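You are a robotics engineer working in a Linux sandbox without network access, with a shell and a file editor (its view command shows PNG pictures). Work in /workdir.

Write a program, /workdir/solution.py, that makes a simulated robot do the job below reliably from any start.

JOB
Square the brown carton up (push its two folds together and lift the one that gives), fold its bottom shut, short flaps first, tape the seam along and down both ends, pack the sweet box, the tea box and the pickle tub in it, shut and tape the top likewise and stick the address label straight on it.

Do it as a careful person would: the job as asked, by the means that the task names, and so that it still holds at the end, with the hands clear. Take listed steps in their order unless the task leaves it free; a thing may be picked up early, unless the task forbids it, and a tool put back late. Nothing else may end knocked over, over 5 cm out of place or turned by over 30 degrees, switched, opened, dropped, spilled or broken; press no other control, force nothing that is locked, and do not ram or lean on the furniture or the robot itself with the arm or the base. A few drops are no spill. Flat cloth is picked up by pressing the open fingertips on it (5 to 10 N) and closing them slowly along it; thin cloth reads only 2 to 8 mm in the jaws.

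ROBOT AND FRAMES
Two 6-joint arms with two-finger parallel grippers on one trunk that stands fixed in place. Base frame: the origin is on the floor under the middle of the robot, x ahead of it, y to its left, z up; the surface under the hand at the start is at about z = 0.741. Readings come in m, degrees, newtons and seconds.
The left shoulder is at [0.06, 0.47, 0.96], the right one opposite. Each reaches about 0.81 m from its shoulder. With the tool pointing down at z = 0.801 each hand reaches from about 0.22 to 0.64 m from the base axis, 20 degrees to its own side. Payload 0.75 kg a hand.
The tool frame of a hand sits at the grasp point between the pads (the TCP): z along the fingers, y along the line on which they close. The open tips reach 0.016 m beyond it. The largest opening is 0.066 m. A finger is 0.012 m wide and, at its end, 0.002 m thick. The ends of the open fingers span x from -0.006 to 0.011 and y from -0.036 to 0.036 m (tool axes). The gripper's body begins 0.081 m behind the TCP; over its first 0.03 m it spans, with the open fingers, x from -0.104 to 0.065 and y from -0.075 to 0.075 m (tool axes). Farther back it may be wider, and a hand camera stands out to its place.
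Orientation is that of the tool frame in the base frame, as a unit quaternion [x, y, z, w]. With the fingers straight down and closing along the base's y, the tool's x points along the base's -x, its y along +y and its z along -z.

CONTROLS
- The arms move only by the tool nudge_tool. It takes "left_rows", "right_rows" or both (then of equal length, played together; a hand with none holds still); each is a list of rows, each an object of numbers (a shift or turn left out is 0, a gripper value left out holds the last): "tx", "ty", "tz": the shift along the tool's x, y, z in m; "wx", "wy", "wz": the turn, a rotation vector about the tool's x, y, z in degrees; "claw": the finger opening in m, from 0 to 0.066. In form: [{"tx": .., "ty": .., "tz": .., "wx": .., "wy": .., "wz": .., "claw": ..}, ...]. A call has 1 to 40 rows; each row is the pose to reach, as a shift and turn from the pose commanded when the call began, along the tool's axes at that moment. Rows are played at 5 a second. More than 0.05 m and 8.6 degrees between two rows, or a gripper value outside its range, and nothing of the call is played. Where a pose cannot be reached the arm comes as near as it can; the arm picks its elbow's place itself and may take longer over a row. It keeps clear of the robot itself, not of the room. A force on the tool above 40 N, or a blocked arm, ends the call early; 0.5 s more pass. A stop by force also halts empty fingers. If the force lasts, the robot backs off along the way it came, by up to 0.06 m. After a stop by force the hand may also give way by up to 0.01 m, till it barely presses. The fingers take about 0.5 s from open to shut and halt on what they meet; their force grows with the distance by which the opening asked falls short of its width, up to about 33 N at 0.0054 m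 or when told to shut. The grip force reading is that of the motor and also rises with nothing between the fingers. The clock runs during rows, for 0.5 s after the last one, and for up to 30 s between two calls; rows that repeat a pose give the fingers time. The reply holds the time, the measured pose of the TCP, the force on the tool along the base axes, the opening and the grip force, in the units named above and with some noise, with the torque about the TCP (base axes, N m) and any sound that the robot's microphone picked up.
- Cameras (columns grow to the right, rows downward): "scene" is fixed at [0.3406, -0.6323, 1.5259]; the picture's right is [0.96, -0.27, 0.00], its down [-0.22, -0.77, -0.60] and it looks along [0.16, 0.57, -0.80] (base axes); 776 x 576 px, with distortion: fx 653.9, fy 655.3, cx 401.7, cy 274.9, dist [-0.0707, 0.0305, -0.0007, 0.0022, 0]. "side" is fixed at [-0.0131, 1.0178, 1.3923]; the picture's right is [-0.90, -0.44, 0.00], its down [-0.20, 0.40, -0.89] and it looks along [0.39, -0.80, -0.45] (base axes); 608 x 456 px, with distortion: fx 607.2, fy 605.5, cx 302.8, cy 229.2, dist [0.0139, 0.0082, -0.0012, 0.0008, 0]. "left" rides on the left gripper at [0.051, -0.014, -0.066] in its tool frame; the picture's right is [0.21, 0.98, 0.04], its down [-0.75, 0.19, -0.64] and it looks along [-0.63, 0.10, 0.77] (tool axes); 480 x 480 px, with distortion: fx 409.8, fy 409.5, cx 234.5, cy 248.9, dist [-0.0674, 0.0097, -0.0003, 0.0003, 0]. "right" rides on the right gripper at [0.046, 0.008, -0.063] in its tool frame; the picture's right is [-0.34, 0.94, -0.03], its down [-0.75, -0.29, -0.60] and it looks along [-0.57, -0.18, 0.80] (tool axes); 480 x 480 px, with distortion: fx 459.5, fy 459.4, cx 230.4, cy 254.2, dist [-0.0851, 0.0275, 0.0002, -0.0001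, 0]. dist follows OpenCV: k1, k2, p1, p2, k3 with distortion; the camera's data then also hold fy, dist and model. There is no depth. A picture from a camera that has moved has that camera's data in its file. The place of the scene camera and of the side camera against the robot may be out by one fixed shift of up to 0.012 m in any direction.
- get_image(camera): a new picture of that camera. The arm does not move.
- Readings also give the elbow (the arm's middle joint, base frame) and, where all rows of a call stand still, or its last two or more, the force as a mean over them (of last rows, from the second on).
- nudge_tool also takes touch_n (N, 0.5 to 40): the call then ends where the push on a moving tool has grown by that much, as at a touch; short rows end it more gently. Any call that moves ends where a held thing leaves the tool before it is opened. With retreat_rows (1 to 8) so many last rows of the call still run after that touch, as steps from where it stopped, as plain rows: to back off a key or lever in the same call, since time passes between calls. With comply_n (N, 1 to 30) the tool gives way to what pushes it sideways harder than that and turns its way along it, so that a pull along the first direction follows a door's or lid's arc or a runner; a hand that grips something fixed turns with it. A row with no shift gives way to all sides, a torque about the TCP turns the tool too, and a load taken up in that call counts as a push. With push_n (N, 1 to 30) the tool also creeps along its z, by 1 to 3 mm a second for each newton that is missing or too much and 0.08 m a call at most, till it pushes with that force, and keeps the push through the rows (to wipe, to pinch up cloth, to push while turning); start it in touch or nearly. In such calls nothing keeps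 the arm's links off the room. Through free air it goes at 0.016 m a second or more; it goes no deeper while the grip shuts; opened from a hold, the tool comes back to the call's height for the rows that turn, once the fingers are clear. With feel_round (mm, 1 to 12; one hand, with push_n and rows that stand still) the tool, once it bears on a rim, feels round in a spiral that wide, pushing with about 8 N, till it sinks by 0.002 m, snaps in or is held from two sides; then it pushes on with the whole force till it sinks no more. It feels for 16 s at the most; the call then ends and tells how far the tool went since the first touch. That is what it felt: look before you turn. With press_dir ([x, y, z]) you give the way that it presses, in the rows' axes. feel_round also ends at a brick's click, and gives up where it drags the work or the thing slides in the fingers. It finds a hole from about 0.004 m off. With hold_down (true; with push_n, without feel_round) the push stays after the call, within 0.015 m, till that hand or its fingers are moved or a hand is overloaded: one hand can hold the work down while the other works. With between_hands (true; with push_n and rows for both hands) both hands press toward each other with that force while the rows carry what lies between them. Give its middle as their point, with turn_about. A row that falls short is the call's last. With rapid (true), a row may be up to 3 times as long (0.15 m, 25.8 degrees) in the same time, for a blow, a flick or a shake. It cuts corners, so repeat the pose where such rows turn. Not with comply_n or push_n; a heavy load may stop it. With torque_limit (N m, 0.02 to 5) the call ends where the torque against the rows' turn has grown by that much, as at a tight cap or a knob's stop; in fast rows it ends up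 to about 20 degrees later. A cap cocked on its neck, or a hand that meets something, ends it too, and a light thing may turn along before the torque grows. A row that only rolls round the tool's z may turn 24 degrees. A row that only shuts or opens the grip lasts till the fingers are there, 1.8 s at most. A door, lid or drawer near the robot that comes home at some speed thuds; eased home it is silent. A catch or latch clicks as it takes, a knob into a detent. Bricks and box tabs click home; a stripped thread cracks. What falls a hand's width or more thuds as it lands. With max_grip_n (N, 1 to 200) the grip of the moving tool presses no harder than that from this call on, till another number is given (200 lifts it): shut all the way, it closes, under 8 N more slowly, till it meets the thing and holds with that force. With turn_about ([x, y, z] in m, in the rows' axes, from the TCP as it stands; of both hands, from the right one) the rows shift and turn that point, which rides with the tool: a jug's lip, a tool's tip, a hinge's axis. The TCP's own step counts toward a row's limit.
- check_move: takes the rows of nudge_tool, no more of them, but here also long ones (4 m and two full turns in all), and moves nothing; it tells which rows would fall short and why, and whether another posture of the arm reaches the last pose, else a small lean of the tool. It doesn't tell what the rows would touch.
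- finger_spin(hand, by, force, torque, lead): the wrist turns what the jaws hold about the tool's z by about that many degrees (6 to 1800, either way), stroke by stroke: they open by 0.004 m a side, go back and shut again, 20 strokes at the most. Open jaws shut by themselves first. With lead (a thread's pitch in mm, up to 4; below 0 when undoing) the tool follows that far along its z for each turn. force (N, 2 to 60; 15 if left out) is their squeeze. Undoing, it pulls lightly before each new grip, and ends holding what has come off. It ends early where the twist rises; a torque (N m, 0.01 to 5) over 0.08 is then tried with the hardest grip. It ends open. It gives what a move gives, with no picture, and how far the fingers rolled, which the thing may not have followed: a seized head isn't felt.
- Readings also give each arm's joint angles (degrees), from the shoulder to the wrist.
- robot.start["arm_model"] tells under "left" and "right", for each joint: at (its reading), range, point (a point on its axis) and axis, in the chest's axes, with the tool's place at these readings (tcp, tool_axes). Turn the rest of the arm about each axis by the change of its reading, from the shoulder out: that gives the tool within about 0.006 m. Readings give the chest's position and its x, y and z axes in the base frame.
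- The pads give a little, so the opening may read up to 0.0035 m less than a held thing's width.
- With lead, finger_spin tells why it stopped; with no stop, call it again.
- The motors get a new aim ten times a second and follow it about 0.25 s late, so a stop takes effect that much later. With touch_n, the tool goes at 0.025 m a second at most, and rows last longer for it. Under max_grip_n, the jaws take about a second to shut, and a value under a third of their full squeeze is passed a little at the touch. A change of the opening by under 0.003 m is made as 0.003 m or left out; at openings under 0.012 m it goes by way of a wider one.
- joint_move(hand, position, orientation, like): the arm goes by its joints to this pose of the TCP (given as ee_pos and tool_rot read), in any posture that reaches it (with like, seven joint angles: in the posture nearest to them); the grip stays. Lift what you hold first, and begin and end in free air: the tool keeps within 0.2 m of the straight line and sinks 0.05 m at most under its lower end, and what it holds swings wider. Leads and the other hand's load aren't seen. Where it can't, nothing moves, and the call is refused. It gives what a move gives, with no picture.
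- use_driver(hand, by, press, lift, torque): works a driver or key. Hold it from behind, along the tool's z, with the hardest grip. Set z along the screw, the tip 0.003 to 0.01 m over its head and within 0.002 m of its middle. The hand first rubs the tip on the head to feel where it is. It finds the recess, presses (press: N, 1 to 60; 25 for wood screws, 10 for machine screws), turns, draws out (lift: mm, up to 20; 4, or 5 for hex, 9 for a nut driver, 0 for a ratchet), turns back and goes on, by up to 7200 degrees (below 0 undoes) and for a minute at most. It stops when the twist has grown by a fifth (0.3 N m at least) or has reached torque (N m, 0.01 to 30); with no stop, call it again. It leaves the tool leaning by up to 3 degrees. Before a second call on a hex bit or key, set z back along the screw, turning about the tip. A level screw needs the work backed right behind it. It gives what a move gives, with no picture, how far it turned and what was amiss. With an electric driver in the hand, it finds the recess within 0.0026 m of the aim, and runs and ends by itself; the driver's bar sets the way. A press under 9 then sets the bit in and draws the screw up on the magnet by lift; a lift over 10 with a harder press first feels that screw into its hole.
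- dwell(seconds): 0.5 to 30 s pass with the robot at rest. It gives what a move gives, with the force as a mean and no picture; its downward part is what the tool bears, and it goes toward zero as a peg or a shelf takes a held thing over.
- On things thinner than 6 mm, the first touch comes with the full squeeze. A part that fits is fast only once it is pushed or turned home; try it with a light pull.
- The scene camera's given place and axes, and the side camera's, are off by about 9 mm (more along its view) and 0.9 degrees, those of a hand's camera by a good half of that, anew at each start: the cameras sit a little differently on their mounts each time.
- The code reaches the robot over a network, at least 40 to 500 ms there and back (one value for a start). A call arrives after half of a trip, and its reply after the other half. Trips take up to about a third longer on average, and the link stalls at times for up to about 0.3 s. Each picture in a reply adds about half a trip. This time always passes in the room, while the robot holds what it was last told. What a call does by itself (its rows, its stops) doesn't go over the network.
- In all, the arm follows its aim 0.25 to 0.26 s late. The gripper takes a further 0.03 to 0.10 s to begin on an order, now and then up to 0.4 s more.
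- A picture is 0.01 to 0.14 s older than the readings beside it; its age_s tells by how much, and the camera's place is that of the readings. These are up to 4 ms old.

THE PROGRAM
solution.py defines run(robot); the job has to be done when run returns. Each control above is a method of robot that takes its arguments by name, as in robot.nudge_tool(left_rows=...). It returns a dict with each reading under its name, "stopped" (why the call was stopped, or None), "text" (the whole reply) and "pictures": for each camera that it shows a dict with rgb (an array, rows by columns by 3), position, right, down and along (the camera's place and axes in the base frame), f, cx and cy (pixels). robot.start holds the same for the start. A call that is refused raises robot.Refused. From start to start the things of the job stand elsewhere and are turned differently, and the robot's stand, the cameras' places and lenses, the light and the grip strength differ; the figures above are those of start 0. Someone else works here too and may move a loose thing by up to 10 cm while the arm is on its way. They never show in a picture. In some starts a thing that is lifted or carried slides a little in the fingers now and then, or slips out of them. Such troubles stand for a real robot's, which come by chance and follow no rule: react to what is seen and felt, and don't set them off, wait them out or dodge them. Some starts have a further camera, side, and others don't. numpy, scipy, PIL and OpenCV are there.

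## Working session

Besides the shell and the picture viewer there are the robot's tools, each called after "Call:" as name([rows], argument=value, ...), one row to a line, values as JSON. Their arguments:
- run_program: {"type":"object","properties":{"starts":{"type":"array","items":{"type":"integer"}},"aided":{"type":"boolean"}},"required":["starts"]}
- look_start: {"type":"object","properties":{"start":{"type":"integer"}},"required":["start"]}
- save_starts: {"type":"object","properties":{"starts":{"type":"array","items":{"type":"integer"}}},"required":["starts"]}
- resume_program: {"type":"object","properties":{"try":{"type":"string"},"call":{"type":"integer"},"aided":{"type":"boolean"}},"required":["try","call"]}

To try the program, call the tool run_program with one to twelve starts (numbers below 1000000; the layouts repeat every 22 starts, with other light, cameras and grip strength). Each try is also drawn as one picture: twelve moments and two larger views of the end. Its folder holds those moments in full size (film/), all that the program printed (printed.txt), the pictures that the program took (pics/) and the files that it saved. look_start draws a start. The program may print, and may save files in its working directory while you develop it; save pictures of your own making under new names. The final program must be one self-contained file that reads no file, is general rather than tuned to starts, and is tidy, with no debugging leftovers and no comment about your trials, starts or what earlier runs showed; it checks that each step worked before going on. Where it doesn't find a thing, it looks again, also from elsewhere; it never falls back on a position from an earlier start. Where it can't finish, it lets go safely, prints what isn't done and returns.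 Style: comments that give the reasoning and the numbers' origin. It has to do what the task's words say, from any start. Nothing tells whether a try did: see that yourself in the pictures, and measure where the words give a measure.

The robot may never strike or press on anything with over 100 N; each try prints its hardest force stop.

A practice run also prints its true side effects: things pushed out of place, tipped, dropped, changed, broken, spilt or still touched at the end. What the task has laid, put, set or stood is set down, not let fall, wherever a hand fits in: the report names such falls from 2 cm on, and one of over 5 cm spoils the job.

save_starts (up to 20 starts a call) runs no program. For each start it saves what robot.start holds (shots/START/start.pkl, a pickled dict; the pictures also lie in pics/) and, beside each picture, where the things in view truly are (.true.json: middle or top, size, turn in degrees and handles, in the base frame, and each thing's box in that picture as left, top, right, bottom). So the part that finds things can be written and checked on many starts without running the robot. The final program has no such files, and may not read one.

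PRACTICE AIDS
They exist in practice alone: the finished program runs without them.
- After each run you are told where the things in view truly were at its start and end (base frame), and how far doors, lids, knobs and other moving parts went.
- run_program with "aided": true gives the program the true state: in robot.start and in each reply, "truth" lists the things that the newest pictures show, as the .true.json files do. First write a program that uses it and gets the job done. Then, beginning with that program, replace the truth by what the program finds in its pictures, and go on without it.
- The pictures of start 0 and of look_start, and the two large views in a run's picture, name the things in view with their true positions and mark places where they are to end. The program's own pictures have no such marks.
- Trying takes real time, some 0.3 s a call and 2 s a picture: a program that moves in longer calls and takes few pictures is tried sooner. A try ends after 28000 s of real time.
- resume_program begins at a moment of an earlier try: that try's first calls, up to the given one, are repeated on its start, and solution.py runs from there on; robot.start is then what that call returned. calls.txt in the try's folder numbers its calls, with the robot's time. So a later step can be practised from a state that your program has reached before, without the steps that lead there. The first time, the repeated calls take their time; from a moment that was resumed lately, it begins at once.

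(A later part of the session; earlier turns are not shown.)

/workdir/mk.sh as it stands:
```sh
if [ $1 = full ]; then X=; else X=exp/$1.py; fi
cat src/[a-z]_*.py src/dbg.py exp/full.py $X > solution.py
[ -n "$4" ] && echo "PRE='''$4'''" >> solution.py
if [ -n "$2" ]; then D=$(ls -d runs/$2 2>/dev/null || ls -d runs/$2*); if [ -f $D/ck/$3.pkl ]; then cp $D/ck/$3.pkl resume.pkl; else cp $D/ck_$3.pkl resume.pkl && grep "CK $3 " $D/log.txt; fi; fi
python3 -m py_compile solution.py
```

```bash
cd /workdir && cat src/h_job.py
```

```text
# ======================================================================== the job

class Job:
    def __init__(self, robot):
        self.body = Body(robot)
        self.bench = Bench(self.body)
        self.plan = Plan(self.bench)
        self.left, self.right = self.body.arms
        self.gun_shift = Pose()         # how far the robot has moved the tape gun from where it lay
        self.gun_way = None             # the way by which the gun was taken from its place
        self.tacked = False             # whether tape holds the upper flaps down

    def steps(self):
        """What is to be done, in order."""
        sweets, tea, tub = self.bench.goods
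        return [('finding the things', self.bench.survey), ('planning where to work', self.prepare), ('making room', self.clear),
                ('opening the carton', self.open_carton), ('squaring it up', self.square), ('setting it in place', self.set_in_place),
                ('shutting the bottom', self.shut), ('taping the bottom', self.tape),
                ('turning the carton over', self.turn_over), ('spreading its top flaps', self.splay),
                ('packing the sweet box', lambda: self.pack(sweets, 1)), ('packing the tea box', lambda: self.pack(tea, -1)),
                ('packing the pickle tub', lambda: self.pack(tub, 0)), ('setting it in place', self.set_in_place),
                ('shutting the top', self.shut), ('taping the top', self.tape), ('sticking the label on', self.stick_label),
                ('tidying up', self.tidy_up)]

    def prepare(self):
        self.persist(self.bench.gun, self.right, self.ready_gun)
        self.plan.make()

    def approach(self, thing, move):
        """Begin the move that `move()` gives for the thing's place. It may have been moved meanwhile, so look from there."""
        for _ in range(4):
            before, arm = thing.pose, getattr(self, move().hand)
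            way, *rest = self.body.begin(move())
            if not self.bench.confirm(thing, self.bench.sight.picture(arm)):
                self.bench.seek(thing, arm)
            elif norm(thing.pose.p - before.p) < .012:
                return [thing.pose @ before.inv() @ pose for pose in way], *rest
        raise Failed(f'the {thing.name} cannot be made out from close by')

    def grasp(self, arm, thing, hold, width, **options):
        """Go the last of the way to the hold and shut the jaws, which should then stand that wide."""
        body = self.body
        body.settle(arm)
        if not body.move(arm, hold, step=.012) or norm(arm.pose.p - hold.p) > .009:
            raise Missed(f'the fingers came down on the {thing.name}')
        body.settle(arm)
        if abs(body.grip(arm, 0., **options) - width) > .2 * width:
            raise Missed(f'the jaws missed the {thing.name}')
        arm.carry(thing)

    def withdraw(self, arm):
        """Let go, and draw the hand back and up as far as the arm can."""
        arm.carry(False)
        arm.idle = True
        with suppress(Failed):
            self.body.move(arm, arm.pose, rest=3, claw=min(arm.width + .025, OPEN), max_grip_n=200)
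            self.body.move(arm, arm.aim.back(.03), step=.012)
            self.body.move(arm, lifted(arm.aim, .05))

    def regain(self, thing, arm, trouble):
        """The hand has missed the thing or lost it. It backs off and looks for it."""
        print(f'{trouble}; trying again')
        self.withdraw(arm)
        self.bench.seek(thing, arm)

    def persist(self, thing, arm, action):
        for _ in range(3):
            try:
                return action()
            except Missed as trouble:
                self.regain(thing, arm, trouble)
        return action()

    # -------------------------------------------------------------------- the goods

    def take(self, good, arm, dip):
        body = self.body
        (above, over, hold), = self.approach(good, lambda: taking(good, good.pose, arm.hand, dip, LEANS))
        body.move(arm, over)
        self.grasp(arm, good, hold, good.size[1], max_grip_n=GENTLE)
        good.size[:2] *= (arm.width + .001) / good.size[1]
        arm.carry(good, good.boxes(good_hold(good, dip).inv()))
        del body.things[good.name]
        body.move(arm, [over, above])

    def set_down(self, arm, low):
        """Lower what the hand holds till it bears at the hand's pose `low`, and let go."""
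        body = self.body
        body.move(arm, lifted(low, .012), step=.014)
        body.settle(arm)
        if not body.move(arm, lifted(low, -.002), step=.005) or arm.width < .015:
            raise Failed(f'the {arm.holding.name} was not set down properly')
        arm.carry(False)
        body.grip(arm, min(arm.width + .02, OPEN), max_grip_n=200)

    def put_aside(self, good, arm, suits):
        """Move the good to a free spot that suits; False if this arm cannot."""
        bench, body = self.bench, self.body
        others = body.solids(without=['table', good.name])
        room = np.minimum(np.minimum(self.plan.keep_out.distance(bench.places + .03 * UP), others.distance(bench.places)), .085)
        places = bench.places[np.argsort(.05 * np.linalg.norm(bench.places - good.pose.p, axis=1) - room)]
        spots = [placed(p, azimuth(p - shoulder('left')) + turn) for p in places for turn in (0, 35, -35, 70)]
        spots = [spot for spot in spots if others.distance(skin_of(good.boxes(spot))).min() > .028
                 and (bench.table.inv() @ skin_of(good.boxes(spot)))[:, 0].min() > .01]
        for dip in filter(lambda dip: self.body.can(taking(good, good.pose, arm.hand, dip, LEANS)), TAKING_DIPS):
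            for spot in filter(lambda spot: suits(good, spot) and self.body.can(taking(good, spot, arm.hand, dip)), spots):
                try:
                    self.take(good, arm, dip)
                    (above, over, low), = body.begin(taking(good, spot, arm.hand, dip))
                    body.move(arm, over)
                    self.set_down(arm, low)
                    bench.enter(good, spot)
                    body.move(arm, [over, above])
                    arm.idle = True
                except Missed as trouble:
                    self.regain(good, arm, trouble)
                return True
        return False

    def clear(self):
        """Put the goods where they are out of the way and the left hand can take them for packing."""
        def ready(good, pose):
            return self.plan.keep_out.distance(skin_of(good.boxes(pose))).min() > (.012 if pose is good.pose else .02) and all(
                self.body.can(taking(good, pose, 'left', dip), CARD) for dip in (78, 66))

        def in_reach(good, pose):
            return self.body.can(taking(good, pose, 'left', TAKING_DIPS[1]))

        for _ in range(10):
            waiting = [good for good in self.bench.goods if not ready(good, good.pose)]
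            if not (any(self.put_aside(good, self.left, ready) for good in waiting)
                    or any(self.put_aside(good, self.right, in_reach) for good in waiting if not in_reach(good, good.pose))):
                return

    def pack(self, good, place):
        self.persist(good, self.left, lambda: self.put_in(good, place))

    def put_in(self, good, place):
        body, arm = self.body, self.left
        dip = body.choose(packing(self.bench.carton.lid, good, place))[2]
        self.take(good, arm, dip)
        (high, over, low), _ = body.begin(packing(self.bench.carton.lid, good, place, [dip]))
        body.move(arm, over, step=.018)
        self.set_down(arm, low)
        body.move(arm, [low.back(.025), over, high], step=.015)

    # -------------------------------------------------------------------- squaring up

    def drag(self):
        body, bench, flat = self.body, self.bench, self.bench.carton
        ways = {arm: body.begin(dragging(flat, self.plan.flat, arm.hand))[0] for arm in body.arms}
        body.move_both({arm: [way[1], arm.pressing(way[1], -10 * UP)] for arm, way in ways.items()}, step=.012)
        body.move_both({arm: [arm.pressing(b, 3 * unit(b.p - a.p + 1e-6) - 10 * UP) for a, b in zip(way[1:-2], way[2:-1])]
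                        for arm, way in ways.items()}, step=.012)
        body.move_both({arm: way[-2:] for arm, way in ways.items()})
        bench.enter_carton(flat.at(sliding(flat, self.plan.flat)[-1]))
        bench.watch([self.right], .03)

    def squeeze(self, higher):
        """Push the folds together and lift the right one.

        It gives only if the push passes between the two layers; 4 mm above or below, it clamps them
        shut. So the right hand first feels for the table, and takes its height from there.
        """
        body, left, right, flat = self.body, self.left, self.right, self.bench.carton
        along = flat.pose.R[:, 0]
        (_, before, *arc), tip = body.begin(popping(flat))
        (_, stop), = body.begin(stopping(flat))
        ground = lifted(before, self.bench.height - min((before @ corner)[2] for corner in (FRONT_TIP, REAR_TIP)))
        body.move_both({left: [lifted(stop, .008)], right: [lifted(ground, .008)]})
        body.settle(left, right)
        body.move_both({left: [left.pressing(stop, -10 * UP)], right: [right.pressing(ground, -8 * UP)]}, step=.008)
        higher += np.clip(right.pose.p[2] - ground.p[2], -.004, .005)
        body.move(right, lifted(before, higher))
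        body.creep(right, lifted(arc[0], higher).shifted(-.01 * along), 4)
        pushes = [push * unit(flat.edge(0) - pose @ tip) for pose, (_, push) in zip(arc, GIVING)]
        body.move_both({right: [right.pressing(lifted(pose, higher), push, tip) for pose, push in zip(arc, pushes)],
                        left: [left.pressing(stop, -.6 * level(push) - 10 * UP) for push in pushes]}, step=.007)
        body.move_both({right: [right.pose, right.pose.shifted(.05 * along - .02 * UP)], left: [left.pose] * 2}, step=.01)
        body.move_both({right: [right.aim.shifted(.02 * along + .06 * UP)], left: [left.aim.shifted(.06 * UP - .015 * along)]})
        left.idle = right.idle = True

    def open_carton(self):
        bench = self.bench
        for higher in (0, .002, -.002, .004, 0):
            for _ in range(2):
                if not lies_at(bench.carton, self.plan.flat):
                    self.drag()
            self.squeeze(higher)
            if bench.watch(self.body.arms, .03, corners=(2, 40)).corner > 9:
                return
            bench.carton.corner = FLAT.corner
        raise Failed('the carton does not give')

    def square(self):
        """Stand the tube up, bend it past square since the creases spring back, and fold in a short flap that keeps it square."""
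        body, bench, left, right, spot = self.body, self.bench, self.left, self.right, self.plan.bend
        way, hold = body.begin(raising(bench.carton, spot))
        body.move(right, way[1])
        if body.grip(right, 0.) < .0015:
            raise Failed('the jaws missed the flap')
        body.move(right, way[2:7], rest=3)
        body.move(right, way[7], step=.008)
        bench.enter_carton(bent(spot, 33))
        _, manner = body.begin(bending(spot))
        for corners, gap in ((np.linspace(33, OVERBENT, 12), 0), (np.linspace(150, 75, 6), .025)):
            tubes = [bent(spot, corner) for corner in corners]
            body.move_both({left: [pushing_wall(tube, *manner, gap) for tube in tubes],
                            right: [tube.flap(BACK, BOTTOM) @ hold for tube in tubes]}, step=.015)
        body.move(left, left.aim.back(.04))
        body.move(right, lifted(bent(spot, 90).flap(BACK, BOTTOM) @ hold, -.006))
        tube = Carton(Pose(), 74.)
        bench.enter_carton(tube.at(lifted(bent(spot, 90).wall(BACK), -.006) @ tube.wall(BACK).inv()))
        tube = bench.watch([left], corners=(58, 90))
        square = tube.at(tube.wall(BACK) @ Carton(Pose(), 90.).wall(BACK).inv(), 90.)
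        lid = placed(square.lid.p, azimuth(square.pose.R[:, 0]))
        way, = body.begin(creasing(lid))
        body.settle(left)
        body.move(left, [left.pressing(pose, .5 * folding_force(lid, -EX, f, .055)) for pose, f in zip(way[1:], FOLD)], step=.008)
        body.move(left, way[-1].shifted(lid.R @ [-.07, 0, .07]))
        body.grip(right, .03)
        body.move(right, lifted(right.aim.back(.03), .012))
        bench.enter_carton(square)
        bench.watch(body.arms, corners=(76, 92), flaps={(LEFT, BOTTOM): (0, 70)})

    def set_in_place(self):
        body, bench, carton = self.body, self.bench, self.bench.carton
        if carton.upper == BOTTOM:
            goal, arm, walls, lift = standing(self.plan.bottom, carton.corner), self.right, (FRONT, BACK), .014
        else:
            goal, arm, walls, lift = standing(self.plan.top, upper=TOP), self.left, (LEFT,), 0
        way, = body.begin(carrying(carton, goal, arm.hand, walls, lift))
        body.move(arm, way[1], step=.015)
        if body.grip(arm, 0.) < .0015:
            raise Failed('the jaws missed the flap')
        body.move(arm, way[2:5], step=.015, turn=6)
        body.grip(arm, .03)
        body.move(arm, way[5])
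        bench.enter_carton(carton.at(goal.pose))

    # -------------------------------------------------------------------- shutting

    def watch_flaps(self, arms, *angles):
        """Look at the standing carton. Gives its lid and the angles of its upper flaps: near and far short, far and near long.

        Each angle is given as a number where it is known, and else as the bounds within which to measure it.
        """
        carton = self.bench.carton
        angles = {carton.facing(carton.lid.R @ side): angle for side, angle in zip((-EX, EX, EY, -EY), angles)}
        carton.flaps.update({key: np.mean(angle) for key, angle in angles.items()})
        self.bench.enter_carton(carton)
        loose = carton.upper == BOTTOM and any(np.ptp(angle) for angle in angles.values())
        carton = self.bench.watch(arms, corners=(80, 96) if loose else (90, 90), flaps={key: a for key, a in angles.items() if np.ptp(a)})
        return carton.lid, [carton.flaps[key] for key in angles]

    def fold(self, arm, way, forces, hold, down, tip=TIP):
        """One hand folds a flap while the other, at `hold`, presses the carton down and takes up the sideways push."""
        other = self.body.other(arm)
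        if not self.body.move_both({arm: [arm.pressing(pose, force, tip) for pose, force in zip(way, forces)],
                                    other: [other.pressing(hold, -down * UP - .75 * level(force)) for force in forces]}, step=.008):
            raise Failed('a flap does not fold')

    def sink(self, arm, height):
        """Press springy flaps harder or less hard, till the hand stands at that height."""
        for _ in range(4):
            if abs(arm.pose.p[2] - height) > .004:
                self.body.move(arm, lifted(arm.aim, np.clip(height - arm.pose.p[2], -.01, .01)), step=.005, rest=2)

    def shut(self):
        """Short flaps first. The flaps spring back, so one hand always holds down what has been folded."""
        body, left, right = self.body, self.left, self.right
        upright, down = (-10, 10), 90
        long = upright if self.bench.carton.upper == BOTTOM else (-60, -20)
        lid, rests = self.watch_flaps(body.arms, (-10, 70), upright, long, long)

        far, near = body.begin(far_short(lid))[0], body.begin(near_short(lid))[0]
        stop = far[1].shifted(lid.R @ [.002, 0, -.036])
        body.move(right, [far[1].shifted(.012 * lid.R[:, 0]), stop.shifted(.006 * lid.R[:, 0])], step=.015)
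        body.settle(left, right)
        self.fold(left, near[1:], [folding_force(lid, -EX, f, .052, rests[0]) * (f > rests[0]) for f in FOLD], stop, 0)
        body.move_both({left: [left.pressing(near[-1], -14 * UP)] * 2, right: [p.shifted(.006 * lid.R[:, 0]) for p in (stop, far[1])]}, step=.012)
        self.fold(right, far[1:-1], [folding_force(lid, EX, f, .065) for f in FOLD[:-1]], near[-1], 14, outer_tip(stop.R, lid.R[:, 0]))
        body.move(right, [right.pressing(lifted(far[-1], .003), -5 * UP), right.pressing(far[-1], -8 * UP)], step=.005)
        # A centimetre deep: any higher and the long flap jams on the short ones, much deeper and it meets the hand.
        self.sink(right, far[-1].p[2] - .008)
        body.move_both({left: [lifted(near[-1], .015), near[-1].shifted(lid.R @ [-.09, 0, .03])],
                        right: [right.pressing(right.aim, -5 * UP)] * 2})
        self.sink(right, far[-1].p[2] - .01)
        lid, rests = self.watch_flaps([left], down, down, long, long)

        way, = body.begin(far_long(lid, rests[2]))
        hold = way[-1]
        self.fold(left, way[1:], [folding_force(lid, EY, f, out, rests[2]) for f, out in long_fold(rests[2])], right.aim, 1)
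        body.move(left, left.pressing(hold, -14 * UP))
        body.move(right, [right.pose, right.pose.back(.12)])
        lid, rests = self.watch_flaps([right], down, down, down, long)

        way, = body.begin(near_long(lid, rests[3]))
        self.fold(right, way[1:], [folding_force(lid, -EY, f, out, rests[3]) for f, out in long_fold(rests[3])], hold, 14)
        body.move(right, right.pressing(way[-1], -14 * UP))

        # The left hand, tilted so that its free finger clears the near flap's edge, opens across the seam and holds both flaps.
        toward = np.sign(hold.R[:, 1] @ lid.R[:, 1])
        stages = [(0, 5), (0, 10)] + [(w, 10) for w in np.linspace(.012, .048, 6)] + [(.048, 10), (.048, 5), (.048, 0), (.048, 0)]
        rows = []
        for k, (opening, tilt) in enumerate(stages):
            tip = FRONT_TIP + EY * toward * opening / 2
            pose = with_tip(hold @ FRONT_TIP, rot(lid.R[:, 0], -tilt) @ hold.R, tip)
            rows.append(left.pressing(pose, -14 * UP, tip) if k < 9 else left.pressing(pose, -22 * UP, FRONT_TIP))
        body.play({left: rows}, {left: [opening for opening, _ in stages]})
        body.move(right, [right.pose, right.pose.back(.08)])
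        lid, _ = self.watch_flaps([right], down, down, down, down)
        tips = np.array([lid.inv() @ left.pose @ (FRONT_TIP + EY * side * left.width / 2) for side in (-1, 1)])
        if tips[:, 1].min() > -.004 or tips[:, 1].max() < .004 or np.abs(tips[:, 2]).max() > .012:
            raise Failed('the left hand does not hold both long flaps down')

    # -------------------------------------------------------------------- taping

    def shift_gun(self, change):
        """Slide the gun to a pose that is given in its own axes."""
        body, gun, right = self.body, self.bench.gun, self.right
        self.bench.seek(gun, right)
        way, = body.begin(shifting_gun(gun.pose, gun.pose @ change))
        self.grasp(right, gun, way[1], HANDLE)
        body.move(right, way[2:-1], step=.008, turn=4)
        right.carry(False)
        body.grip(right, .048)
        self.bench.enter(gun, gun.pose @ change)
        self.gun_shift = self.gun_shift @ change
        body.move(right, way[-1])
        self.bench.seek(gun, right)

    def ready_gun(self):
        """Where the wrist cannot turn to the handle's heading, or the trunk is in the way, the gun is first turned a little."""
        gun, others = self.bench.gun, self.body.solids(without=['table', 'tape gun'])
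        changes = sorted(itertools.product((0, .02, -.02, .04), (0, .02, -.02, .04, -.04), range(-50, 51, 5)), key=lambda c: norm(c * np.array([600, 600, 1])))

        def handy(pose, play):
            return all(self.body.can(taking_gun(pose @ placed((0, 0, 0), turn))) for turn in np.arange(-play, play + 1, 2))

        def suits(change):
            points = skin_of(gun.boxes(gun.pose @ change))
            return others.distance(points).min() > .01 and handy(gun.pose @ change, 6)

        for _ in range(3):
            if handy(gun.pose, 2):
                return
            for change in filter(suits, (placed((x, y, 0), turn) for x, y, turn in changes)):
                if self.body.can(shifting_gun(gun.pose, gun.pose @ change)):
                    self.shift_gun(change)
                    break

    def take_gun(self):
        body, gun, right = self.body, self.bench.gun, self.right
        self.ready_gun()
        way, = self.approach(gun, lambda: taking_gun(gun.pose))
        body.move(right, way[1], step=.018)
        self.grasp(right, gun, way[2], HANDLE)
        right.carry(gun, gun.boxes(GUN_HOLD.inv()), (4., GUN_HOLD.inv() @ [.02, 0, .029]))
        del body.things[gun.name]
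        self.gun_way = self.gun_way or way
        body.move(right, way[3], step=.015)

    def put_gun_back(self):
        body, right, way = self.body, self.right, self.gun_way
        body.begin(Move('right', right.width, [(0, [way[3], way[2]])], touches=['table'], least=-.01))
        self.set_down(right, way[2])
        self.bench.enter(self.bench.gun, way[2] @ GUN_HOLD.inv())
        body.move(right, way[1::-1])
        self.gun_way, right.idle = None, True

    def tidy_up(self):
        if norm(self.gun_shift.p) > .025 or self.gun_shift.angle_to(Pose()) > 21:
            self.persist(self.bench.gun, self.right, lambda: self.shift_gun(self.gun_shift.inv()))
        for arm in self.body.arms:
            self.body.park(arm)

    def roll(self, *stations, step=.007):
        """Each station is the roller's x and z over the seam, the gun's slope, and the push along x and z. Gives where the roller is."""
        right, lid, roller = self.right, self.bench.carton.lid, GUN_HOLD.inv() @ ROLLER
        if not self.body.move(right, [right.pressing(rolling(lid, x, z, slope), lid.R @ [fx, 0, fz], roller)
                                      for x, z, slope, fx, fz in stations], step=step, turn=4):
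            raise Failed('the tape gun was stopped')
        at = lid.inv() @ right.pose @ roller
        if norm(at[::2] - stations[-1][:2]) > .03 + .0015 * norm(stations[-1][3:]):
            raise Failed('the tape gun has caught on something')
        return at

    def begin_strip(self, far):
        """Up the far wall and along a third of the seam.

        The tape takes hold under about 10 N. Unrolling it takes about 4 N and is heard as a rip.
        """
        body, roll = self.body, self.roll
        roll((WALL + .012, -TAIL - .004, far, 0, 0))
        body.settle(self.right)
        # The roller rises as it comes in: rolled back over its own start, the tape would snap.
        roll((WALL, -TAIL, far, -11, 1), step=.005)
        body.heard = ''
        roll((WALL, -.03, far, -11, 2), (WALL, -.008, far, -11, 3), step=.01)
        if not body.heard.endswith('rip'):
            raise Failed('the tape does not take hold')
        # The roller has to be clear of the edge before it goes on, or it would push the carton along.
        over = ROOF + .007
        over += max(ROOF + .003 - roll((WALL, .002, far, -5, 4), (WALL - .002, over, 90, -2, 4))[2], 0)
        body.heard = ''
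        roll((WALL - .002, over, 90, -2, 4), (END - .008, over, 85, -4, 2), (END - .016, ROOF, 85, -4, -7), (.04, ROOF, 85, -4, -8))
        roll((.04, ROOF, 85, 0, -10))
        if not body.heard.endswith('rip'):
            raise Failed('the tape does not run along the seam')

    def end_strip(self, near):
        """On along the seam and down the near wall; there the gun is tilted so that its blade cuts."""
        body, roll = self.body, self.roll
        roll((.03, ROOF, 85, -4, -8), (-.07, ROOF, 60, -4, -8), (.008 - END, ROOF, 38, -4, -8))
        # Again the roller has to be clear of the edge, but only just: drawn far out, the tape tears.
        over = WALL + .002
        over += np.clip(roll((-WALL, ROOF, 30, -4, -1), (-over, .006, near, -3, -1))[0] + WALL + .003, -.004, .02)
        deep = roll((-over, .006, near, -3, -1), (-over, -.003, near, 0, -4), (-WALL, -.006, near, 10, -3), (-WALL, -.016, near, 10, -1), step=.005)[0] + WALL
        # The push turns the gun in the jaws. Then the roller seems to be in the wall, and it is lower than it seems.
        low = np.clip(deep, .003, .014) - TAIL
        roll((-WALL, low, near, 10, -1), step=.008)
        body.heard = ''
        for higher, slope in ((0, 46), (0, 54), (.002, 60), (.009, 54), (.011, 64), (.016, 70)):
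            roll((-WALL, low + higher, slope, 10, -1))
            if body.heard.endswith('snap'):
                roll((-WALL - .03, low + higher, slope, 0, 0), (-WALL - .045, -.02, 50, 0, 0), step=.012)
                return
        raise Failed('the tape is not cut')

    def lift_off(self, arm):
        self.body.move(arm, [arm.pose, arm.pose.back(.07)], step=.015)
        arm.idle = True

    def steady(self):
        (_, hold), = self.body.begin(steadying(self.bench.carton.lid), .015)
        self.body.move(self.left, [hold, self.left.pressing(hold, -18 * UP)], step=.01)

    def lay_strip(self):
        """Fetch the gun, run it over the seam and put it back. Each strip starts from a fresh grip, as the gun creeps in the jaws."""
        body, left, right, lid = self.body, self.left, self.right, self.bench.carton.lid
        self.take_gun()
        if left.idle:
            self.steady()
        try:
            _, far, near = body.begin(taping(lid, self.bench.gun), .02, alone=True)
            self.begin_strip(far)
            if not self.tacked:
                # That much tape holds the flaps. The left hand makes way and holds the carton from the side.
                self.tacked = True
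                self.lift_off(left)
                self.steady()
            self.end_strip(near)
        except Failed as trouble:
            if not right.holding:
                raise
            print(trouble)
            outward = lid.R[:, 0] * np.sign((lid.inv() @ right.pose @ GUN_HOLD.inv() @ ROLLER)[0])
            with suppress(OutOfReach):
                body.move(right, [right.pose, right.pose.shifted(.025 * outward + .01 * UP)], step=.01)
                body.move(right, lifted(right.aim, .04), step=.01)
        if self.tacked:
            self.lift_off(left)
            body.park(left)
        self.put_gun_back()

    def tape(self):
        """If the strip is not seen to be whole, another one is laid over it."""
        bench, self.tacked = self.bench, False
        for _ in range(4):
            self.persist(bench.gun, self.right, self.lay_strip)
            bench.watch([arm for arm in self.body.arms if arm.idle])
            if self.tacked and bench.taped():
                return
        raise Failed('the tape does not cover the seam and both ends')

    # -------------------------------------------------------------------- turning over

    def turn_over(self):
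        body, bench = self.body, self.bench
        goal = standing(self.plan.fill, upper=TOP)
        plans = {arm: body.begin(turning(bench.carton, goal, arm.hand)) for arm in body.arms}
        body.move_both({arm: [way[1].shifted(-.006 * inward[0])] for arm, (way, inward) in plans.items()})
        body.settle(*body.arms)
        squeezing = {arm: [arm.pressing(pose, 10 * n) for pose, n in zip(way[1:], inward)] for arm, (way, inward) in plans.items()}
        body.move_both({arm: way[:1] for arm, way in squeezing.items()}, step=.004)
        body.move_both({arm: way[1:-1] for arm, way in squeezing.items()}, step=.012)
        body.move_both({arm: way[-1:] for arm, way in squeezing.items()}, step=.005)
        body.move_both({arm: [arm.pose, way[-1]] for arm, (way, _) in plans.items()}, step=.008)
        bench.enter_carton(goal)
        bench.watch(body.arms)

    def splay(self):
        """Bend both long flaps outward, each against the other, so that the gripper fits in."""
        body, lid = self.body, self.bench.carton.lid
        ways = {arm: body.begin(splaying(lid, arm.hand))[0] for arm in body.arms}
        body.move_both({arm: way[1:2] for arm, way in ways.items()})
        body.move_both({arm: [arm.pressing(pose, folding_force(lid, EY * SIDE[arm.hand], min(f, 0), .058)) for pose, f in zip(way[1:], SPLAY)]
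                        for arm, way in ways.items()}, step=.008)
        body.move_both({arm: [arm.pose, lifted(arm.pose, .09)] for arm in body.arms}, step=.012)
        self.watch_flaps(body.arms, 0, 0, (-70, -10), (-70, -10))

    # -------------------------------------------------------------------- the label

    def press_label(self, x):
        (_, press), = self.body.begin(pressing_lid(self.bench.carton.lid, 'right', x, LABEL_SIDE, .03, (75, 68, 60, 52, 44)), .015)
        self.body.move(self.right, [press, self.right.pressing(press, -10 * UP)], step=.008, rest=2)

    def stick_label(self):
        body, bench, left, right, label = self.body, self.bench, self.left, self.right, self.bench.label
        lid = bench.carton.lid
        bench.seek(label, left)
        way, swerve, roll = body.begin(taking_label(label, lid, body.can), .02)
        body.settle(left)
        body.move(left, way[1], step=.008)
        body.settle(left)
        body.grip(left, 0.)
        body.move(left, way[2], step=.006)
        left.carry(label, [Box(way[1].inv() @ label.pose, (-.057, .057), (-.038, .038), label.size[2] + np.array([-.03, .005]))])
        body.move(left, lifted(way[2], .04), step=.012)
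        way, = body.begin(laying_label(lid, swerve, roll), .015)
        body.settle(left)
        body.move(left, way[1:], step=.006)
        left.carry(False)
        self.press_label(.03)
        body.move(left, lifted(way[-1], .006), claw=.012, rest=3)
        body.move(left, way[-1].shifted(lid.R @ [-.035, 0, .007]), step=.005)
        body.move(left, way[-1].shifted(lid.R @ [-.1, 0, .05]))
        body.park(left)
        for x in (0, -.033):
            body.move(right, [right.pose, lifted(right.pose, .03)])
            self.press_label(x)
        self.lift_off(right)
```

```bash
cd /workdir && sh mk.sh full && cat lg.sh && cat src/dbg.py | head -130
```

```text
# sh lg.sh RUN [n] : last n lines of each start's log
for d in $(ls -d runs/$1* | sort -V); do echo "# $d"; grep -v "^== CK\|^real" $d/log.txt | tail -${2:-5} | cut -c1-${3:-210}; done


# ---- development only
import pickle, os, time, copy
LOG=open('log.txt','w')
def say(*a): LOG.write(' '.join(map(str,a))+'\n'); LOG.flush()
def I(v): return str(np.round(v).astype(int).tolist()).replace(' ','')
CAL0={'left':[-0.09,0.02,0.19,0.56,0.13,-2.86,-8.57,0.21,6.25,-0.09,0.04,0.03,2.84,0.75,2.34,-0.08,0.21,0.06],
'right':[0.28,-0.13,0.06,-2.52,-0.42,4.32,5.52,-3.94,-2.94,0.1,-0.03,0.05,-1.08,3.73,2.43,0.1,0.57,0.19]}
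def cal0(h):
    z=np.array(CAL0[h]); return np.r_[np.radians(z[:6]),z[12:15]/1e3-[0,0,.001],np.radians(z[15:18]),z[6:9]/1e3,np.radians(z[9:12])]
class Spy:
    def __init__(s,robot,n=0,truth=None):
        s.r=robot; s.start=robot.start; s.Refused=robot.Refused; s.n=n; s.log=[]; s.T=dict(truth or {}); s.now={}; s.body=None; s.eat(robot.start,'start',{})
    def eat(s,r,kind,kw):
        s.now={t['name']:t for t in r.get('truth') or []}; s.T.update(s.now)
        if kind=='get_image':
            os.makedirs('p',exist_ok=True)
            for c,p in r['pictures'].items():
                if 'mock' not in os.getcwd(): cv2.imwrite(f'p/{s.n:03d}_{c}.png',p['rgb'][...,::-1])
        elif kind!='start':
            extra=[l for l in r['text'].split('\n') if not l.startswith(('time:','left_','right_','chest')) and not any(k in l for k in('allow a turn','stops so far'))]
            if extra: say('TEXT',s.n,extra)
        s.log.append(dict(n=s.n,kind=kind,kw=kw,reply=r,errors=[a.errors.copy() for a in s.body.arms] if s.body else None))
    def __getattr__(s,name):
        if name.startswith('__'): raise AttributeError(name)
        def call(**kw):
            try: r=getattr(s.r,name)(**kw)
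            except s.Refused as e:
                say('REFUSED',name,str(e)[:200]); raise
            s.n+=1; s.eat(r,name,kw); return r
        return call
    def carton(s,tag=''):
        c=s.T['brown carton']; g=lambda n:(lambda v:'?' if v is None else round(v))(s.now.get('brown carton '+n,{}).get('now'))
        say(f"{tag} #{s.n} C{I(np.array(c['centre'])*1e3)} yaw {c.get('yaw')} tilt {c.get('tilt')} wall {s.wall()} botLRFB {[g(n+' bottom flap') for n in('left','right','front','back')]} top {[g(n+' top flap') for n in('left','right','front','back')]}".replace("'","").replace(', ',','))
    def wall(s):
        for n,f in(('left',1),('right',1),('back',-1)):
            if f'brown carton {n} wall' in s.now: return round(90+f*(s.now[f'brown carton {n} wall']['now']-90),1)
def show(tag,*arms):
    for a in arms: say(f"{tag} #{SPY.n} {a.hand[0]} e={I((a.pose.p-a.aim.p)*1e3)} er={I(np.degrees(to_vec(a.pose.R@a.aim.R.T)))} F={I(a.force)} w={a.width}")
def checkpoint(job,name):
    b=getattr(job,'body',job); r=b.robot; b.robot=None
    pickle.dump((SPY.n,SPY.T,job),open(f'ck_{name}.pkl','wb')); b.robot=r; say(f'== CK {name} #{SPY.n} t={b.reply["time"]}')
def begin(robot,make):
    global SPY
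    import sys,types
    m=sys.modules.get(Pose.__module__) or sys.modules.setdefault(Pose.__module__,types.ModuleType(Pose.__module__))
    for k,v in list(globals().items()):
        if isinstance(v,type) and v.__module__==Pose.__module__: setattr(m,k,v)
    if robot.start.get('time')==0:
        SPY=Spy(robot); job=make(SPY)
    else:
        n,T,job=unp('/workdir/resume.pkl'); SPY=Spy(robot,n,T); getattr(job,'body',job).robot=SPY
    SPY.body=getattr(job,'body',job)
    return job
def tbox(t,grow=0):
    h=np.array(t['size'])/2+grow; return [Box(placed(t['centre'],t['yaw']),*zip(-h,h))]
def world0(b):
    for a in b.arms: a.errors=cal0(a.hand); a.take_stock()
    b.things={n:tbox(SPY.T[n]) for n in('sweet box','tea box','pickle tub')}
    b.things['table']=[Box(Pose(),(.15,1.2),(-1,1),(.6,.741))]
    b.things['feeder']=[Box(placed((.62,.147,.741),-93),(-.06,.06),(-.075,.07),(0,.076))]
    b.things['leaflet']=[Box(placed((.83,-.214,.741),-93),(-.21,.21),(-.1,.1),(0,.265))]
    b.things['gun']=[x.moved(placed((.468,-.494,.770),21)) for x in GUN_BOXES]
GUN_BOXES=[Box(Pose(),(-.153,-.02),(-.027,-.007),(-.017,.017)),*[Box(placed((.036,.01,0),y),(-.053,.053),(-.021,.021),(-.029,.026)) for y in(0,45,90,135)],Box(Pose(),(.09,.153),(-.062,.02),(-.029,.029))]
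def run(robot):
    global JOB
    t0=time.time(); JOB=job=begin(robot,MAKE)
    try: main(job)
    except Exception:
        import traceback,sys; e=sys.exc_info(); tb=traceback.extract_tb(e[2]); say('EXC',SPY.n,repr(e[1]),'>'.join(x.name for x in tb[2:]),'|',[x.line[:150] for x in tb if x.name in Job.__dict__][-1:],'' if isinstance(e[1],Failed) else tb[-1].line)
    finally:
        pickle.dump(SPY.log,open('log.pkl','wb')); say('real',round(time.time()-t0))
MAKE=Body
def true_carton(b,look=True):
    if look: b.robot.get_image(camera='scene')
    T={n[13:]:t for n,t in SPY.now.items() if n.startswith('brown carton')}; N=('front','right','back','left')
    c=Carton(Pose(),SPY.wall()); A=[];B=[]
    for k,n in enumerate(N):
        t=T.get(n+' wall' if k else '')
        if t: A.append(c.wall(k).p); B.append(t['centre'])
        for e,en in((-1,'bottom'),(1,'top')):
            t=T.get(f'{n} {en} flap'); c.flaps[k,e]=SPY.T.get(f'brown carton {n} {en} flap',{'now':0})['now']
            if t: A.append(c.flap_box(k,e).pose.p); B.append(t['centre'])
    A,B=np.array(A),np.array(B); R=Rotation.align_vectors(B-B.mean(0),A-A.mean(0))[0].as_matrix()
    c.pose=Pose(B.mean(0)-R@A.mean(0),R); err=abs(c.pose@A-B).max()
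    if err>.002: say('model err',err)
    b.things['carton']=c.boxes(); b.c=c
    return c
class Unp(pickle.Unpickler):
    def find_class(s,m,n): return globals()[n] if m in('<run_path>','__main__','builtins') and n in globals() else super().find_class(m,n)
def unp(f): return Unp(open(f,'rb')).load()
_begin=Body.begin
def begin_why(self,m,*a,**k):
    try: return _begin(self,m,*a,**k)
    except NoRoom as e:
        import sys
        if not QUIET and sys._getframe(1).f_code.co_name!='look': say('WHY',e); why(self,m,k.get('alone'))
        raise
QUIET=False
def why(b,m,alone=False,ignored=()):
    out=[]; arm=getattr(b,m.hand); load=skin_of(m.load); far=Solids([Box(Pose(),(9,10),(9,10),(9,10))])
    S={n:Solids(v) for n,v in {**b.things,'trunk':TRUNK,**({} if alone else {'other':b.other(arm).boxes()})}.items() if n not in (*m.ignores,*ignored)}
    for j,o in enumerate(m.options):
        poses=between(o[1],.04,12.)
        for f in(0,1):
            path=arm.follow(poses,f)
            if path is None:
                n=next(n for n in range(len(poses)) if arm.follow(poses[max(n-1,0):n+1],f) is None); q=arm.solve(poses[n],f)
                out.append((-1+n/len(poses)*.5,f'opt{j} f{f} reach {n}/{len(poses)} p={I(poses[n].p*1e3)} q={None if q is None else I(np.degrees(q))}'))
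            else:
                g,n,name=min((arm.clearance(q,m.opening,s,far if name in m.touches else s,load),n,name) for n,q in enumerate(path) for name,s in S.items())
                out.append((g,f'opt{j} f{f} gap {g:.3f} to {name} at {n}/{len(poses)} p={I(poses[n].p*1e3)}'))
    for _,t in sorted(out)[::-1][:1]: say('WHY',arm.hand,t)
Body.begin=begin_why
def row(tag,*arms):
    c=SPY.T['brown carton']; g=lambda n:(lambda v:'?' if v is None else round(v))(SPY.now.get('brown carton '+n,{}).get('now'))
    say(f"{tag} #{SPY.n} "+' '.join(f"{a.hand[0]} e{I((a.pose.p-a.aim.p)*1e3)} F{I(a.force)}" for a in arms)+f" C{I(np.array(c['centre'])*1e3)} y{c.get('yaw'):.0f} t{c.get('tilt')} w{SPY.wall()} {[g(n+f' {ROWEND} flap') for n in('left','right','front','back')]}".replace("'","").replace(', ',','))
ROWEND='bottom'
_note=Body.note
JOB=None
def note_ck(self,reply):
    ok=_note(self,reply)
    if JOB is not None and 'mock' not in os.getcwd():
        os.makedirs('ck',exist_ok=True); r=self.robot; self.robot=None; pickle.dump((SPY.n,SPY.T,JOB),open(f'ck/{SPY.n}.pkl','wb')); self.robot=r
    return ok
Body.note=note_ck
Arm.grasp=0.; Job.gun_shift=Pose()
Job.gun_way=None; Thing.middle=np.array([-.02,0,.04])
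```

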